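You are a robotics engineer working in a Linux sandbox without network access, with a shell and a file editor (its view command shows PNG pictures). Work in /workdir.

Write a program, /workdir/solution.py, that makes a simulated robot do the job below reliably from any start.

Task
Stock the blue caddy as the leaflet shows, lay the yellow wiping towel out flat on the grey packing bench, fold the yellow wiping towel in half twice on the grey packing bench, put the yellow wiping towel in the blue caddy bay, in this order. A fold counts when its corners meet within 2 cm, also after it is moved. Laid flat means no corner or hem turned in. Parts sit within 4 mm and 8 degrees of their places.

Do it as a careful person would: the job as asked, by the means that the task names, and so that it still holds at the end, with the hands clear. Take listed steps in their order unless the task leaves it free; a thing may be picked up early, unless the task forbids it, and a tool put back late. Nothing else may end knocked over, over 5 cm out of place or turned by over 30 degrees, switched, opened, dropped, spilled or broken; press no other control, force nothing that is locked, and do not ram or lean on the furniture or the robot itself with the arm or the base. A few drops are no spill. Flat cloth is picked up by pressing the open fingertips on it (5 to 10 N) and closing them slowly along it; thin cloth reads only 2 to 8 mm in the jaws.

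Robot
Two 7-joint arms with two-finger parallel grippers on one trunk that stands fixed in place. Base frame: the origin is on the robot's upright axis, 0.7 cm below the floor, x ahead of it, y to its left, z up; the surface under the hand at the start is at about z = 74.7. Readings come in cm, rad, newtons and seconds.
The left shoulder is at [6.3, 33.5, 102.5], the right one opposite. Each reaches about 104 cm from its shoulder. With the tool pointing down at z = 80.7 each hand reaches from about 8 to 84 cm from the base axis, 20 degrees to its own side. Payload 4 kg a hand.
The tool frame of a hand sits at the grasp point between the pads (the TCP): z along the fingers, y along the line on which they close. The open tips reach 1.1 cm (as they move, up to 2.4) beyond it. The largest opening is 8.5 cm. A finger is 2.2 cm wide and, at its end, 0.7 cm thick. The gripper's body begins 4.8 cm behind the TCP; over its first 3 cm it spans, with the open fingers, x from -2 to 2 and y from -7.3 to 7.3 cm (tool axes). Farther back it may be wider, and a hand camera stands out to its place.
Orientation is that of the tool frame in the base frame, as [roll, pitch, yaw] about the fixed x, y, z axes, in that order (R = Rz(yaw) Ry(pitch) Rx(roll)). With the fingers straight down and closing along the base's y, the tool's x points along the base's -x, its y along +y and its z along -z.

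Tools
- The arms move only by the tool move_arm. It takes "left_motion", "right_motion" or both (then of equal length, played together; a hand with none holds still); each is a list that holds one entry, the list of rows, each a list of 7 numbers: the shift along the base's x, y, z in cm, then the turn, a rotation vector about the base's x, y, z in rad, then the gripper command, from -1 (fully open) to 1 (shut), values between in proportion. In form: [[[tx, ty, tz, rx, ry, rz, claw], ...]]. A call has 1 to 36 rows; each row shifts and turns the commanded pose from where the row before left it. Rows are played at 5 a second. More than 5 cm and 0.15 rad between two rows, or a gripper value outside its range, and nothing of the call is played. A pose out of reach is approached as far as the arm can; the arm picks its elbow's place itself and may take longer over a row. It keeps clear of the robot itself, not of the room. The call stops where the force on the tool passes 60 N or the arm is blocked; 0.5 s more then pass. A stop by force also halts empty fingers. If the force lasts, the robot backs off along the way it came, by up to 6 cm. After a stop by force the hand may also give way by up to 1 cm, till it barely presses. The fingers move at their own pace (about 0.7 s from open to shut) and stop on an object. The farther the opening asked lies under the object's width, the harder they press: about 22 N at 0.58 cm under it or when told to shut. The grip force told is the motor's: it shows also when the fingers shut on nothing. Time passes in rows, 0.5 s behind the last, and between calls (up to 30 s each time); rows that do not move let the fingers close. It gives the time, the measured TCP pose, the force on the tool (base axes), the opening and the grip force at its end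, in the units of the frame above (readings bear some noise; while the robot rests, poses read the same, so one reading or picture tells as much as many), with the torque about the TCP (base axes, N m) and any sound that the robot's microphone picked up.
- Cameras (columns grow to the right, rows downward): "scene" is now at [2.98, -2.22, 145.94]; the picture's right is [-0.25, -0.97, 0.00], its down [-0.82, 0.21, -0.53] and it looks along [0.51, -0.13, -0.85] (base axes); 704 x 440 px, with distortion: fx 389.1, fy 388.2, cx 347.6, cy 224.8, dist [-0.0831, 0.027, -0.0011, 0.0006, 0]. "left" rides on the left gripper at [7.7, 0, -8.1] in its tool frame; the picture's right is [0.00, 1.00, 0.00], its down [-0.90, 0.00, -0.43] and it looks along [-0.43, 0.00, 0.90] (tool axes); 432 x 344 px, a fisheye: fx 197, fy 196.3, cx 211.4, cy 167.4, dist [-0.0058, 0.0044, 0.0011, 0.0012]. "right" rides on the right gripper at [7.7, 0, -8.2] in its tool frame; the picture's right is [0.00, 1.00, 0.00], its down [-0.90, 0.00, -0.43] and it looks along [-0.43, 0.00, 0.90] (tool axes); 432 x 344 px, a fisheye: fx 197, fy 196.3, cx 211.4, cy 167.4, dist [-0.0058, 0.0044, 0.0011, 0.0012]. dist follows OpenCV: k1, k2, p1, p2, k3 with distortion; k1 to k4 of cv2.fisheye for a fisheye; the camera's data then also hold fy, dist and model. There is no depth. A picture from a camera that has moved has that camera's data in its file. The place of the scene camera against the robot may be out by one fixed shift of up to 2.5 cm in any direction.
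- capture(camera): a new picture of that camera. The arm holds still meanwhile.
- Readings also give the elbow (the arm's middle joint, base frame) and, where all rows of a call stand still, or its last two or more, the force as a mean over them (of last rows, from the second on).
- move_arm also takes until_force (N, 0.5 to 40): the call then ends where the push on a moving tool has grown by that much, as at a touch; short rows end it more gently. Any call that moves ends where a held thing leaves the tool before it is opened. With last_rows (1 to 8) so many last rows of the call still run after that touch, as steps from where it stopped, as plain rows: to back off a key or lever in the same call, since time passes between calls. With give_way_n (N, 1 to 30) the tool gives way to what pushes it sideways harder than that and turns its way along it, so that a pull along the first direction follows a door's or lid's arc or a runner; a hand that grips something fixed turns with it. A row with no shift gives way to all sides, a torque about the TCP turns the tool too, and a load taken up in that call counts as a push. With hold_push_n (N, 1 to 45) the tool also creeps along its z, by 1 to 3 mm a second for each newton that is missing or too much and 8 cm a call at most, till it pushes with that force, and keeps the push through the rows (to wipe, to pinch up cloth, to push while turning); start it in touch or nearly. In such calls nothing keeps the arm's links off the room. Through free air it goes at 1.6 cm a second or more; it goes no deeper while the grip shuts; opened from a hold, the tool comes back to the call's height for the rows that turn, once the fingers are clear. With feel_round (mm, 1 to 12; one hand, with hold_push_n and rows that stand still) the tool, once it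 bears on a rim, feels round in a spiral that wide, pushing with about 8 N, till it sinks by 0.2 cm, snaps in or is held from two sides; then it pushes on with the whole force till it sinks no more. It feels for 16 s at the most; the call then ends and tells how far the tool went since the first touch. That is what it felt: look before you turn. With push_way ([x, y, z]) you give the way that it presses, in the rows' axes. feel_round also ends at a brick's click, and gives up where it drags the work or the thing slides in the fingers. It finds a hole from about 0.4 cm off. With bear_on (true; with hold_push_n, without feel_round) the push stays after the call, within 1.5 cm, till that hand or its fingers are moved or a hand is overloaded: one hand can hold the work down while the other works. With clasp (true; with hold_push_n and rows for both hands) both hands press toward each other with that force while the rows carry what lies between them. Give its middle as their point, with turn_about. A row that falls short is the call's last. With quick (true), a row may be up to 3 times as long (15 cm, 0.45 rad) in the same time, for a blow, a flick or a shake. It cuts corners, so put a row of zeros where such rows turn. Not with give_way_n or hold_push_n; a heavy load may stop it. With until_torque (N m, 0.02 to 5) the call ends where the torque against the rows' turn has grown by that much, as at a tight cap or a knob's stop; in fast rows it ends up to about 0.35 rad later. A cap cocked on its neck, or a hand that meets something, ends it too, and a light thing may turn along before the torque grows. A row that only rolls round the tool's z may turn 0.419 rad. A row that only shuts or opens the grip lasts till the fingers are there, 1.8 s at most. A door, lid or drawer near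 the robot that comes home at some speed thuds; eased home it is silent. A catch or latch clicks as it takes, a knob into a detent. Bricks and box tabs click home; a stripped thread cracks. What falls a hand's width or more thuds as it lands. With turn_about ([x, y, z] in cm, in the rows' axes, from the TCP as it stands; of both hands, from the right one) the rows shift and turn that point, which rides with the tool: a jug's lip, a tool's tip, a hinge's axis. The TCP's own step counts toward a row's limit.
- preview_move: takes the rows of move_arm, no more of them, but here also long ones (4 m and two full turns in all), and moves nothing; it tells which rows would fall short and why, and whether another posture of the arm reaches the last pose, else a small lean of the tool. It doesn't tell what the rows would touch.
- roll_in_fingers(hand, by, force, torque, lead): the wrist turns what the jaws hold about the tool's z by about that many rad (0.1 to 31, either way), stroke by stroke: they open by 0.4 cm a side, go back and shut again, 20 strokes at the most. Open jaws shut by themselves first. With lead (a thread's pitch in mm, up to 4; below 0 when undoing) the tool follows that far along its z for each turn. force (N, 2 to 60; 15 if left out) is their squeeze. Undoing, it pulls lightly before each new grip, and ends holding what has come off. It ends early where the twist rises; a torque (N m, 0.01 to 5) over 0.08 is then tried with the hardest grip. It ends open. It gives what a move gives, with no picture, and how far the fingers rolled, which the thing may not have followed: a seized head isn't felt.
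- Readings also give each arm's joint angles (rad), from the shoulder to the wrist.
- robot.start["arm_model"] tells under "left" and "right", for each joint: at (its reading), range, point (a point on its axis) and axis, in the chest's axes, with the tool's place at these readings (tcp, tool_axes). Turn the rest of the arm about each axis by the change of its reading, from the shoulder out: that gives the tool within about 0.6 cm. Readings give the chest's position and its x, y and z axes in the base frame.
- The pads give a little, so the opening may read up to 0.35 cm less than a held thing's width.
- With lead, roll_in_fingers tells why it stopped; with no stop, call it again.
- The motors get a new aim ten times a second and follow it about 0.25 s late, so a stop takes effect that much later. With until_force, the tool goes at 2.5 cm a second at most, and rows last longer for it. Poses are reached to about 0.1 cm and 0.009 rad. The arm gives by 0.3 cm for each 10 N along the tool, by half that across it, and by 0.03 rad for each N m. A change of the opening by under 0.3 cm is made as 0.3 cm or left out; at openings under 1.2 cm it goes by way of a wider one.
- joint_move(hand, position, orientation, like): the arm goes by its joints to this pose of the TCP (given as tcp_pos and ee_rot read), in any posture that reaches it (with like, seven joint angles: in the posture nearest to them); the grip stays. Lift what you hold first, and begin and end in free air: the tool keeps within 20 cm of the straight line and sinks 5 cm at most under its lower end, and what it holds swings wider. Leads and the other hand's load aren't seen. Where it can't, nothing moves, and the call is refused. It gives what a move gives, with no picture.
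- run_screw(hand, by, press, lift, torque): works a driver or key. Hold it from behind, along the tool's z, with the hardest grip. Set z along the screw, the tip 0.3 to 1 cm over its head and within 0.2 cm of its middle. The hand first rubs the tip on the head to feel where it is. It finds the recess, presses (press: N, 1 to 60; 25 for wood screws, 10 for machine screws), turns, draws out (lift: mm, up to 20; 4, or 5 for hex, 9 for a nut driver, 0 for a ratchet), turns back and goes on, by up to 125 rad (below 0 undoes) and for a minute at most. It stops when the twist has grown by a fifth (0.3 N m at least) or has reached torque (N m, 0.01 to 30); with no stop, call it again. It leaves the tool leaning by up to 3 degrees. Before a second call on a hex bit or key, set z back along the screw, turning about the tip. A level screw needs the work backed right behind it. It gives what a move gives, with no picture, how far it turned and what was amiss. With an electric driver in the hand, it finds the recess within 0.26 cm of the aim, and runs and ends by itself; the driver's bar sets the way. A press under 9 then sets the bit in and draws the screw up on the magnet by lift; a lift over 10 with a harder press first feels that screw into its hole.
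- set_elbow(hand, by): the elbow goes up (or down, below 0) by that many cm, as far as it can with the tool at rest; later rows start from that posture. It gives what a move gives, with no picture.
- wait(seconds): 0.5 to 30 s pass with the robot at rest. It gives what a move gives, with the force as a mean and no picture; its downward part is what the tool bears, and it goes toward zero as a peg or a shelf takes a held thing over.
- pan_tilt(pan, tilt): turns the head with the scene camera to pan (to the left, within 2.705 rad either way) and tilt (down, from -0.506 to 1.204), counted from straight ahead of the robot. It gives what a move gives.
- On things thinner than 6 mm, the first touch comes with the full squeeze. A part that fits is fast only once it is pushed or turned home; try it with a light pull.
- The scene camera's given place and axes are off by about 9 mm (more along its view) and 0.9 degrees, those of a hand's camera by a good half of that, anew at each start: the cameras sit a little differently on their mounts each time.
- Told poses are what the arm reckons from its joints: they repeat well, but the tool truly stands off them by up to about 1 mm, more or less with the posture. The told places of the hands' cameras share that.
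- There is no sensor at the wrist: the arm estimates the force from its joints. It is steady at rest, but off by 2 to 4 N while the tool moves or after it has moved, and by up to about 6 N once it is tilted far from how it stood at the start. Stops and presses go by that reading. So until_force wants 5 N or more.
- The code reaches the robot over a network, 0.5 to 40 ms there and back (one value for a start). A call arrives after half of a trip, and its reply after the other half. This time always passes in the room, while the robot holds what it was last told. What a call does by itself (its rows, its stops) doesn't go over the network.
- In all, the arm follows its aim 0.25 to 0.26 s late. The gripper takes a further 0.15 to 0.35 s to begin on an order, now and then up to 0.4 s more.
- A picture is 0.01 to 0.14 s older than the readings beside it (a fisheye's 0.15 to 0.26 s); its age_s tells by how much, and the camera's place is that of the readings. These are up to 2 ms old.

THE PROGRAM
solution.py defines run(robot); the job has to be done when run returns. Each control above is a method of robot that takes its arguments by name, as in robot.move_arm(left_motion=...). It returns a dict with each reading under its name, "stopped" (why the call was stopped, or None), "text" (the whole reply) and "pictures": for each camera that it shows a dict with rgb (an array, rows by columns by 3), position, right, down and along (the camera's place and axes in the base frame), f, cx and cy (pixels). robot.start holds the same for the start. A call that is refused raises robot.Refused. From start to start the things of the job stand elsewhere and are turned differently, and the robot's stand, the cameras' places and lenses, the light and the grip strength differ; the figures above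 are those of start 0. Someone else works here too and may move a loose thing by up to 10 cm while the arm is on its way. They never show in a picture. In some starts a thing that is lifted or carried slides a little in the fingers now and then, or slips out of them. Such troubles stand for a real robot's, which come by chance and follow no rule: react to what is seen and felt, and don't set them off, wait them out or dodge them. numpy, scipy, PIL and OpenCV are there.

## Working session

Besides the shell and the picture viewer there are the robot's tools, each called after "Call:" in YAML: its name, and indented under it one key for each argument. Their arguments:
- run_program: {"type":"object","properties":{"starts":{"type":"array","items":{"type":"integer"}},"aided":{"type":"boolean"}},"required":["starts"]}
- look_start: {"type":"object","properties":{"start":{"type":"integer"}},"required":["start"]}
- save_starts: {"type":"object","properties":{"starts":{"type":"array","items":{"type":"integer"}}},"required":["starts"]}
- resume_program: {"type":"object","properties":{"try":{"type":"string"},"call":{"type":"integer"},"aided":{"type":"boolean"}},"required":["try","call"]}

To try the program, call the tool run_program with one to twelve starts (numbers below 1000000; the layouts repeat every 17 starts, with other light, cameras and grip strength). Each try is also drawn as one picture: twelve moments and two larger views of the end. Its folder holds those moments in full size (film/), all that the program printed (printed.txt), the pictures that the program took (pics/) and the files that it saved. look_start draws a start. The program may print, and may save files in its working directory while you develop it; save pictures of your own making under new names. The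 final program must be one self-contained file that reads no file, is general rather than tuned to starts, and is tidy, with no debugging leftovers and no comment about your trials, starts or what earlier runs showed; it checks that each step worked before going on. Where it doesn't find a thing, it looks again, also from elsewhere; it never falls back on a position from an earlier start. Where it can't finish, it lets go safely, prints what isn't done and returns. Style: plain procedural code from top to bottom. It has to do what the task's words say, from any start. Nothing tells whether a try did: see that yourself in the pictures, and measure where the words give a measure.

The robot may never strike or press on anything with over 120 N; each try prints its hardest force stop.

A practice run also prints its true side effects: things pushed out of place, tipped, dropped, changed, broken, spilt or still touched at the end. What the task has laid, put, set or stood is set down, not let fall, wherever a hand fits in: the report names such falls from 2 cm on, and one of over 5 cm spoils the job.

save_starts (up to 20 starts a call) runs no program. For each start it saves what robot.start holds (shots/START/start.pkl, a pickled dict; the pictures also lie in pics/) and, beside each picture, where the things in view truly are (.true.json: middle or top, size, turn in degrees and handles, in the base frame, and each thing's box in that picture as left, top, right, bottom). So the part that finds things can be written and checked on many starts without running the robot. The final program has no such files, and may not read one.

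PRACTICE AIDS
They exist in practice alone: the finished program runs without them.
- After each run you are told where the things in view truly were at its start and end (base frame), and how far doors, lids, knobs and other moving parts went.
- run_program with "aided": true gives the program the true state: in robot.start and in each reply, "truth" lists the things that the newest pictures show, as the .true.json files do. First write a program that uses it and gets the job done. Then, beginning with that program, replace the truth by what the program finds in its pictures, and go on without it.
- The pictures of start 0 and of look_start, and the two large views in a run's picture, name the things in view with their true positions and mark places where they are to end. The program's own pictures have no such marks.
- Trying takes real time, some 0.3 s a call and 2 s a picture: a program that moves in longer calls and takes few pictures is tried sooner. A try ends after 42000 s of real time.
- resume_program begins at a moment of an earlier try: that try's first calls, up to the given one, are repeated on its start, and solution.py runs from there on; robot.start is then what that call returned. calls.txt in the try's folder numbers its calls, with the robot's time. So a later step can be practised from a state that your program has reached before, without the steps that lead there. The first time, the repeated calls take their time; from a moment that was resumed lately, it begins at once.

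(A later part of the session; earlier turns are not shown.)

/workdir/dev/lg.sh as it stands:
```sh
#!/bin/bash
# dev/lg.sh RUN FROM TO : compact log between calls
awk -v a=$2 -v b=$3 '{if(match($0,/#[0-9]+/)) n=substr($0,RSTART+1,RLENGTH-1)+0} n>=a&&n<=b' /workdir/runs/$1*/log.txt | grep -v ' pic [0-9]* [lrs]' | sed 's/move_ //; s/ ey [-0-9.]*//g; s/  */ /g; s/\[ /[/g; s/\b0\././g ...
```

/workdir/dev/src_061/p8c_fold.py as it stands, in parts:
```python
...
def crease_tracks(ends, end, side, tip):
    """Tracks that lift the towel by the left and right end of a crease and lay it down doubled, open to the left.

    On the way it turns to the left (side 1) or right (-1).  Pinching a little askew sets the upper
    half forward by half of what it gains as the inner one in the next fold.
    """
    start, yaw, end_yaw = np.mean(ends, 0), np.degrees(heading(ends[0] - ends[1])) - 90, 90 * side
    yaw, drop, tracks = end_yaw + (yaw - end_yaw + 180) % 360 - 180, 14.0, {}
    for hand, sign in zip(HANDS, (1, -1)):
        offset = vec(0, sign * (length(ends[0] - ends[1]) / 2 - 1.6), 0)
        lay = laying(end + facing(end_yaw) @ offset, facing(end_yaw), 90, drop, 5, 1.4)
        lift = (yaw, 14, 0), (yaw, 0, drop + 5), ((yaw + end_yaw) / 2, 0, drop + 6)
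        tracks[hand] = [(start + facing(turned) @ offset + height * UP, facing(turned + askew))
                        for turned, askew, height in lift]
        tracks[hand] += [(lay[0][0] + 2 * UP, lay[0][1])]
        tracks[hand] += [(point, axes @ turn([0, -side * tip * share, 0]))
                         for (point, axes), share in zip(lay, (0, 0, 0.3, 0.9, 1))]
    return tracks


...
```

```bash
cd /workdir && cat /tmp/l.txt | tail -n +4; cat dev/e30.py | head -40; cat dev/tp.py; for s in 136 137 134 139; do grep -h "^TW see\|>> stow" runs/061_start$s/log.txt | tail -3 | cut -c1-170; done
```

```text
# pinches of a step: tip heights, readings, and the change in the stack
import re,glob,sys,numpy as np
tr=lambda w:np.sqrt(5.715**2-(w/2-.6)**2)-3.3
for a in sys.argv[2:]:
  for r in sorted(glob.glob('/workdir/runs/'+a+'*')):
    L=open(r+'/log.txt').read()
    for m in re.finditer('>> '+sys.argv[1],L):
        part=L[m.end():]; e=part.find('>> '); part=part[:e] if e>0 else part
        pre=part[:part.find('RES pinch')]; post=part[part.find('RES pinch'):part.find('TW see')]; s=''
        for h in 'lr':
            rows=re.findall(h+r' \[\s*(\S+)\s+(\S+)\s+([-\d.]+)\s*\] \S+ F \[.*?(\S+)\] w ([\d.]+).*?(until|hold)',pre)
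            if rows: s+=' '.join('%.1f'%(float(q[2])-tr(float(q[4]))) for q in rows)+' w '+' '.join(w.lstrip('0') for w in re.findall(' '+h+r' (?:\[.*?\] \S+ F \[.*?\] w )?([\d.]+)',post) if float(w)<1.9)+' | '
        b=re.findall(r'RES b\d+ est\S+ (x\(.*?\) y\(.*?\))' if sys.argv[1]=='stow' else 'RES f1 (.*)',L[:m.start()]); c=re.findall(r'RES (?:[bB]\d+ est\S+ (x\(.*?\) y\(.*?\))|f1 (.*))',part)
        print((r[-3:]+' '+s+(b[-1] if b and sys.argv[1]!='fold_first' else '')+' -> '+(''.join(c[0]) if c else '')).replace('0.','.'))
# python3 dev/tp.py RUN:n,n ... : rectified top views round the towel, true corners numbered by height
exec(open('/workdir/dev/off.py').read())
W=int(os.environ.get('W',380)); ims=[]
for a in sys.argv[1:]:
    r,ns=a.split(':')
    for n in ns.split(','):
        v=load(r,int(n)); raw=np.clip(v['rgb'][:,:,::-1]*150,0,255).astype('u1'); t=v['truth'].get('yellow wiping towel')
        c=to_bench(t['centre']); h=float(os.environ.get('H',22 if t['lies_open']>.29 else 13)); k=W/2/h
        g=grid(c[0]+h-np.arange(W)/k,c[1]+h-np.arange(W)/k,[1.0])[:,:,0]; im=np.ascontiguousarray(sample(raw,project(v,g))); cam=camera_pose(v)[0]
        for i,q in enumerate(sorted(to_bench(t['own_corners']).tolist(),key=lambda q:q[2])):
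            q=cam+(q-cam)*(1-cam[2])/(q[2]-cam[2]); u=(int((c[1]+h-q[1])*k),int((c[0]+h-q[0])*k)); cv2.circle(im,u,2,[(255,0,0),(0,160,0),(0,0,255),(255,0,255)][i],-1)
        cv2.putText(im,r[:3]+'/'+r.split('start')[-1]+':'+n,(3,14),0,.45,(0,0,255),1); ims.append(im)
mont(ims,min(len(ims),int(os.environ.get('C',4))))
TW see 105 (20.4 -25.2 2.6) (22.2 -24.8 1.9) (21.7 -24.2 0.2) (20.5 -25.9 0.2) open 0.27 top 3.9 GAP 2.1
>> stow at call 468
TW see 109 (4.2 -3.6 3.1) (4.0 -7.3 2.1) (4.3 -6.7 0.7) (2.0 -6.8 0.7) open 0.26 top 4.3 GAP 3.8
TW see 91 (15.6 -22.0 2.8) (15.5 -21.7 0.3) (16.8 -21.3 1.0) (16.4 -21.0 2.1) open 0.27 top 3.6 GAP 1.4
>> stow at call 387
TW see 95 (4.1 -3.9 3.0) (3.1 -6.6 0.8) (3.9 -7.1 1.5) (4.3 -6.7 2.5) open 0.26 top 3.9 GAP 3.2
TW see 105 (17.3 -21.4 0.3) (18.0 -20.8 0.9) (18.2 -20.4 1.5) (16.2 -20.9 3.6) open 0.27 top 3.6 GAP 2.0
>> stow at call 410
TW see 109 (1.0 -7.7 0.8) (1.6 -8.0 1.4) (1.9 -8.2 2.0) (1.4 -6.2 3.9) open 0.26 top 4.0 GAP 2.1
TW see 88 (16.0 -22.0 0.4) (16.9 -21.1 0.8) (16.8 -21.2 1.6) (15.3 -21.3 2.9) open 0.27 top 3.4 GAP 1.6
>> stow at call 358
TW see 92 (-0.1 -8.2 0.9) (0.6 -8.6 1.5) (0.6 -8.7 2.1) (0.6 -7.0 3.1) open 0.25 top 4.1 GAP 1.6
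```

```bash
cd /workdir && ps aux | grep e35 | head -3; python3 dev/e30.py stow 061; python3 dev/e30.py fold_first 061 060;  rm -f v/a.png; W=340 python3 dev/tp.py 061_start136:104,108 061_start137:90,94 061_start134:104,108 061_start133:97,100
```

```text
agent    15439  0.0  0.0   4320  2676 ?        S    19:36   0:00 grep e35
128 1.3 1.0 1.1 1.1 1.2 w .88 .77 .73 .66 | x(.6 1.0 .0) y(.7 .9 .3) -> 
129 1.2 1.0 1.0 1.0 1.2 w 1.04 .88 .80 .80 | x(.1 .6 .2) y(.5 .2 -.5) -> 
130 1.2 1.1 1.2 1.3 1.3 w 1.05 .88 .80 .77 | x(.8 .9 -.4) y(1.0 1.1 1.0) -> 
132 1.3 1.1 1.1 1.3 1.3 w .84 .81 .72 .72 | x(.4 .8 -.2) y(.7 .4 .4) -> 
133 1.3 1.1 1.2 1.1 1.2 w .87 .81 .75 .72 | x(.3 .7 -.6) y(.9 .7 -.0) -> 
134 1.4 1.1 1.1 1.1 1.2 w .86 .76 .72 .68 | x(.7 .9 -1.1) y(.6 1.0 .6) -> 
135 1.3 1.1 1.2 1.2 1.2 w .92 .80 .71 .71 | x(1.4 1.5 .3) y(.4 .7 .1) -> 
136 1.3 1.1 1.1 1.1 1.2 w .87 .81 .73 .73 | x(1.2 1.7 -.1) y(1.7 1.1 .7) -> 
137 1.3 1.0 1.1 1.1 1.1 w .96 .83 .77 .72 | x(1.3 .8 .0) y(.4 .7 -.3) -> 
139 1.2 1.0 1.1 1.2 1.5 w .66 .62 .47 .43 | x(.9 .8 -.7) y(.9 .8 .7) -> 
128 .4 .4 .4 .4 w .38 .38 .38 | .4 .3 .3 .4 w .38 .38 .38 |  -> far (.6 .6) near (.3 .4)
129 .5 .4 .3 .3 w .40 .40 .40 | .6 .5 .5 .4 w .52 .52 .52 |  -> far (.2 .5) near (.3 .2)
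130 .4 .4 .4 .4 w .45 .38 .38 | .6 .5 .4 .4 w .63 .45 .38 |  -> far (.7 1.0) near (.5 .2)
132 .5 .4 .4 .5 w .43 .41 .41 | .7 .6 .5 .5 w .43 .43 .41 |  -> far (.5 .7) near (.4 .1)
133 .5 .4 .4 .5 w .39 .39 .39 | .5 .5 .4 .4 w .48 .45 .45 |  -> far (1.4 3.5) near (1.0 3.7)
133 .5 .4 .4 .5 w .39 .39 .39 | .5 .3 .4 .4 w .39 .39 .36 |  -> far (.4 .8) near (.4 .6)
134 .5 .4 .4 .3 w .40 .40 .40 | .5 .4 .4 .3 w .40 .40 .40 |  -> far (.6 .6) near (.7 1.0)
135 .5 .5 .5 .4 w .41 .41 .41 | .6 .5 .5 .5 w .43 .41 .41 |  -> far (.8 1.1) near (.7 .2)
135 .5 .4 .4 .5 w .52 .48 .48 | .7 .6 .6 .6 w .64 .43 .43 |  -> far (1.4 .4) near (1.1 1.3)
136 .5 .4 .4 .4 w .45 .45 .45 | .4 .3 .3 .3 w .45 .45 .39 |  -> far (.8 2.0) near (.8 1.6)
137 .5 .4 .4 .4 w .48 .45 .45 | .5 .4 .4 .4 w .48 .45 .45 |  -> far (1.4 .5) near (1.4 1.3)
139 .5 .4 .4 .5 w .39 .39 .39 | .6 .5 .5 .4 w .43 .39 .39 |  -> far (.9 1.0) near (.8 .7)
116 .4 .4 .4 .5 w .40 .40 .40 | .7 .6 .6 .6 w .40 .40 .40 |  -> far (.5 .5) near (.3 .3)
117 .5 .4 .4 .4 w .63 .45 .45 | .6 .6 .5 .5 w .63 .60 .60 |  -> far (.1 .4) near (.1 .4)
117 .5 .5 .4 .4 w .69 .63 .63 | .6 .5 .5 .5 w .69 .60 .48 |  -> far (.4 .6) near (.4 .8)
118 .5 .4 .4 .4 w .43 .41 .41 | .6 .5 .5 .5 w .43 .41 .41 |  -> far (.3 .6) near (.2 .6)
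118 .5 .4 .4 .4 w .48 .48 .48 | .6 .5 .5 .5 w .48 .43 .43 |  -> far (.4 .5) near (.7 .8)
119 .5 .4 .4 .4 w .43 .41 .41 | .4 .4 .3 .3 w .41 .41 .41 |  -> far (.4 .7) near (.3 .5)
121 .5 .5 .4 .5 w .43 .40 .40 | .5 .4 .4 .4 w .43 .43 .43 |  -> far (.3 .5) near (.3 .5)
122 .5 .5 .5 .5 w .43 .43 .43 | .5 .5 .4 .5 w .59 .43 .39 |  -> far (.5 .5) near (.7 .5)
123 .5 .4 .5 .5 w .44 .41 .41 | .6 .5 .5 .5 w .44 .41 .41 |  -> far (.4 .7) near (.3 .9)
125 .4 .3 .3 .3 w .45 .45 .45 | .4 .4 .3 .3 w .45 .45 .45 |  -> far (.4 .5) near (.3 .6)
126 .5 .4 .4 .5 w .48 .45 .45 | .5 .4 .4 .4 w .51 .48 .48 |  -> far (.4 .2) near (.6 .2)
127 .5 .4 .4 .4 w .43 .40 .40 | .4 .3 .3 .3 w .40 .40 .40 |  -> far (.9 .3) near (.3 .5)
```

View /workdir/v/a.png

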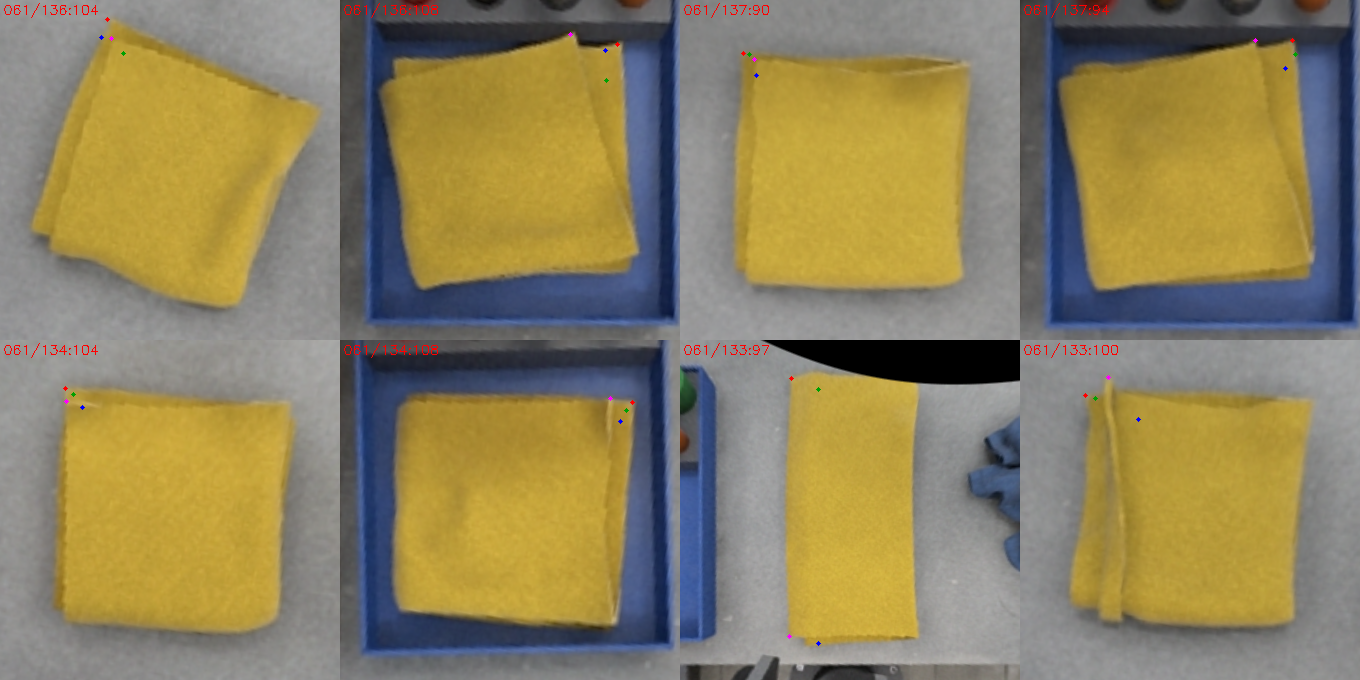

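```bash
cd /workdir && for r in runs/060_* runs/059_*; do echo "${r##*/}: $(grep -h "^RES [bB]" $r/log.txt | sed 's/RES //; s/\b0\././g;s/GAP/G/' | tr '\n' '|' | cut -c1-330)"; done;  dev/lg.sh 061_start137 394 408 | cut -c1-100; for s in 133 136; do grep -A1 "^TW see" runs/061_start$s/log.txt | grep -B4 -A1 -m1 "open 0.5[0-9] top [0-2]" | cut -c1-150; done; cat /tmp/l.txt | tail -n +4
```

```text
060_start116: b89 est1.7 x(.4 1.0 -.3) y(.7 .4 -.6) z(2.1) G 1.6|B93 est1.6 x(.3 .7 -.7) y(.7 .3 -.1) z(2.6) G 1.5|B96 est1.5 x(1.3 2.6 2.1) y(.2 -.4 -1.1) z(2.2) G 2.6|B99 est0.8 x(1.5 2.9 2.7) y(.2 -.5 -1.4) z(2.0) G 3.1|
060_start117: b117 est1.4 x(.1 .2 -1.0) y(.4 .5 .3) z(2.1) G 1.3|b133 est1.5 x(.3 .1 -1.0) y(.5 .7 -.0) z(2.5) G 1.5|B137 est4.9 x(.4 -2.0 -4.5) y(.8 1.3 1.5) z(2.6) G 5.0|B140 est2.3 x(.5 -1.1 -1.8) y(.8 1.2 1.2) z(2.5) G 2.3|B143 est2.3 x(.6 -1.0 -1.6) y(.8 1.3 1.2) z(2.5) G 2.2|B146 est2.0 x(.6 -.9 -1.2) y(.8 1.2 .9) z(2.6) G 1.8|B149 est2
060_start118: b89 est3.3 x(.3 .8 -1.5) y(.6 .5 -.4) z(3.7) G 2.5|b92 est3.2 x(.4 1.0 -1.3) y(.6 .3 -.2) z(3.7) G 2.4|b95 est3.1 x(.4 1.0 -1.1) y(.5 .2 -.2) z(3.8) G 2.1|b115 est2.2 x(.4 1.0 -1.0) y(.5 .3 -.4) z(3.0) G 2.1|b118 est1.9 x(.4 1.1 -.8) y(.5 .3 -.2) z(2.8) G 2.0|b121 est1.9 x(.4 1.1 -.7) y(.5 .3 -.1) z(2.7) G 1.8|B125 est3.8 x(.1 .
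060_start119: b89 est1.1 x(.3 .3 -.5) y(.6 .8 .5) z(2.0) G .9|B93 est1.5 x(.0 .3 -1.2) y(.7 .7 .5) z(2.5) G 1.5|B96 est0.8 x(1.0 1.4 .6) y(.5 .3 .1) z(2.5) G 1.4|
060_start120: 
060_start121: b139 est1.6 x(.2 .4 -.6) y(.6 .7 -.3) z(2.3) G 1.4|B143 est1.6 x(.3 .8 -.7) y(.5 .4 -.1) z(2.8) G 1.6|B146 est1.0 x(1.3 2.6 1.7) y(.1 -.5 -1.0) z(2.6) G 2.6|
060_start122: b89 est1.9 x(.5 1.0 -.8) y(.5 .0 -.2) z(2.9) G 1.8|b92 est1.6 x(.5 1.1 -.5) y(.4 -.2 -.5) z(2.9) G 1.6|B96 est1.9 x(.4 1.0 -.9) y(.6 .0 -.2) z(3.3) G 1.9|B99 est1.8 x(.7 1.8 .5) y(.6 -.4 -.4) z(3.3) G 1.9|B102 est2.0 x(.8 2.4 1.7) y(.5 -.5 -1.1) z(3.2) G 2.4|B105 est2.1 x(.8 2.3 1.9) y(.5 -.6 -1.2) z(3.2) G 2.4|B108 est2.0 x(1.1
060_start123: b105 est1.8 x(.3 .5 -.9) y(.7 1.3 .7) z(2.3) G 1.5|B109 est1.8 x(.3 .5 -1.2) y(.7 1.2 .6) z(2.7) G 1.7|B112 est0.8 x(.3 .7 .2) y(.6 1.0 .3) z(2.7) G 1.2|
060_start124: 
060_start125: b91 est1.6 x(.4 .8 -.4) y(.5 .6 -.1) z(2.2) G 1.4|B95 est1.8 x(.3 .9 -.9) y(.5 .4 .0) z(2.7) G 1.8|B98 est1.1 x(.4 1.1 -.1) y(.5 .4 .5) z(2.6) G 1.2|
060_start126: b104 est1.5 x(.4 .3 -.9) y(.2 1.1 -.2) z(2.3) G 1.8|B108 est1.8 x(.3 .4 -1.3) y(.2 .7 .1) z(2.6) G 1.8|B111 est1.1 x(.5 .8 -.3) y(.1 .6 .1) z(2.6) G 1.2|
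060_start127: b89 est1.4 x(.6 .7 -.4) y(.5 .6 -.1) z(2.1) G 1.3|B93 est1.8 x(.6 .8 -.7) y(.3 -.1 -.7) z(2.6) G 1.7|B96 est0.0 x(.6 1.1 -.3) y(.3 -.2 -.7) z(2.5) G 1.5|
059_start100: 
059_start101: 
059_start103: 
059_start108: 
059_start110: 
059_start111: 
#394 t899 l [1.57 -28.95 3.44] R(89,-0,-1) F [-1 2 10] w 2.85 q3 -.03 H8}
#395 t902 l [2.1 -29.01 3.56] R(89,-0,-0) F [-4 0 8] w 1.36 q3 -.03 H8}
#396 t905 l [2.99 -28.93 3.56] R(89,-0,-0) F [-5 0 8] w .96 q3 -.03 H8}
#397 t906 l [2.99 -28.93 3.55] R(89,-0,-0) F [-5 0 8] w .96 q3 -.03 
RES pinch l .96
#398 t913 l [-11.42 -21.74 4.16] R(30,0,-0) F [-2 0 2] w .83 q3 -.32 
#399 t921 l [-5.43 1. 5.7 ] R(-0,-0,34) F [0 1 0] w .77 q3 -.26 
#400 t924 l [-5.53 7.14 4.61] R(0,0,1) F [0 2 3] w .72 q3 -.48 
#401 t927 l [-5.5 6.87 8.07] R(-0,1,-0) F [-1 1 0] w 3.44 q3 -.57 
#402 set_e t929 l [-5.52 6.86 8.04] R(-0,1,-0) F [-1 1 0] w 3.44 q3 -.02 
!! NOTE 402 left hand out of reach, approached as far as the arm can: row 1
#403 set_e t930 r [6.08 -56.67 33.95] R(-185,-0,-0) F [0 1 0] w 7.04 q3 .41 
!! NOTE 403 right hand out of reach, approached as far as the arm can: row 1
#404 t932 l [-5.59 7.1 19.4 ] R(0,1,0) F [0 0 1] w 3.44 q3 -.16 
= stow -> None [.3s]
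#405 t932 r [6.08 -56.67 33.95] R(-185,-0,-0) F [0 1 0] w 7.04 q3 .41 
#406 t938 l [-18.55 1.87 24.94] R(-190,-16,0) F [0 1 0] w 3.44 q3 -.41 
#408 t940 l [-5.96 9.98 29.93] R(-210,0,-0) F [-1 1 0] w 3.44 q3 -.15 
--
TW see 95 (-18.0 -45.5 0.3) (15.2 -45.5 0.3) (15.0 -11.7 0.6) (-18.1 -12.2 0.3) open 0.99 top 1.0 
QUAD 1085.01 (-18.6 -12.4) (-18.2 -45.5) (15.3 -45.2) (15.0 -12.1)
--
TW see 98 (-17.6 -24.7 0.3) (15.9 -24.7 0.3) (17.3 -21.1 0.4) (-16.6 -21.0 0.4) open 0.51 top 1.7 GAP 3.8
QUAD 540.59 (-16.8 -37.6) (16.6 -37.7) (17.7 -21.8) (-17.5 -21.5)
--
TW see 90 (-16.7 -46.5 0.4) (-16.8 -13.1 1.2) (16.2 -12.4 0.2) (15.9 -45.6 0.4) open 0.97 top 1.2 
QUAD 1069.23 (-16.8 -13.5) (-16.7 -46.7) (16.4 -45.6) (16.4 -12.4)
--
TW see 93 (-19.1 -22.4 0.2) (-18.4 -20.8 0.5) (15.4 -21.0 0.2) (14.6 -22.9 0.2) open 0.52 top 2.0 GAP 2.1
QUAD 555.77 (-18.9 -21.2) (-18.8 -37.9) (15.2 -37.8) (15.6 -21.3)
3 [-4.  5.  2.] err [ 0.05 -0.15  0.04] dot 0.999 0.17@45 0.38@0 0.26@44 0.39@0
```

```bash
cd /workdir; sleep 400; cat /tmp/l.txt | tail -n +5
```

```text
4 [-4. -0.  2.] err [-0.29 -0.04 -0.07] dot 0.994 0.25@50 0.38@0 0.29@49 0.36@1
5 [26. -3.  1.] err [ 0.04  0.01 -0.01] dot 0.999 0.24@27 0.45@0 0.30@25
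6 [24. 11.  1.] err [0.29 0.57 0.18] dot 0.997 0.20@19 0.39@1 0.30@19 0.39@1
7 [-5.  0.  2.] err [ 0.04  0.05 -0.03] dot 1.000 0.19@47 0.34@0 0.29@45 0.43@0
8 [26. -2.  2.] err [-0.03  0.21 -0.34] dot 1.000 0.18@18 0.43@0 0.29@16
9 [24. 18.  2.] err [ 4.35 -2.07  3.23] dot 0.000 0.42@6 0.29@1 0.36@0
```

```bash
cd /workdir && pkill -f e35.py; cat /tmp/l.txt | tail -n +11; sed -i 's/lift = (yaw, 14, 0)/lift = (yaw, 10, 0)/' src/p8c_fold.py && ./mk.sh ""
grep -n "lift = (yaw" solution.py
```

```text
10 [-5.  0.  2.] err [ 0.24 -0.01 -0.24] dot 0.985 0.21@47 0.36@0 0.29@45 0.40@0
2117:        lift = (yaw, 10, 0), (yaw, 0, drop + 5), ((yaw + end_yaw) / 2, 0, drop + 6)
```

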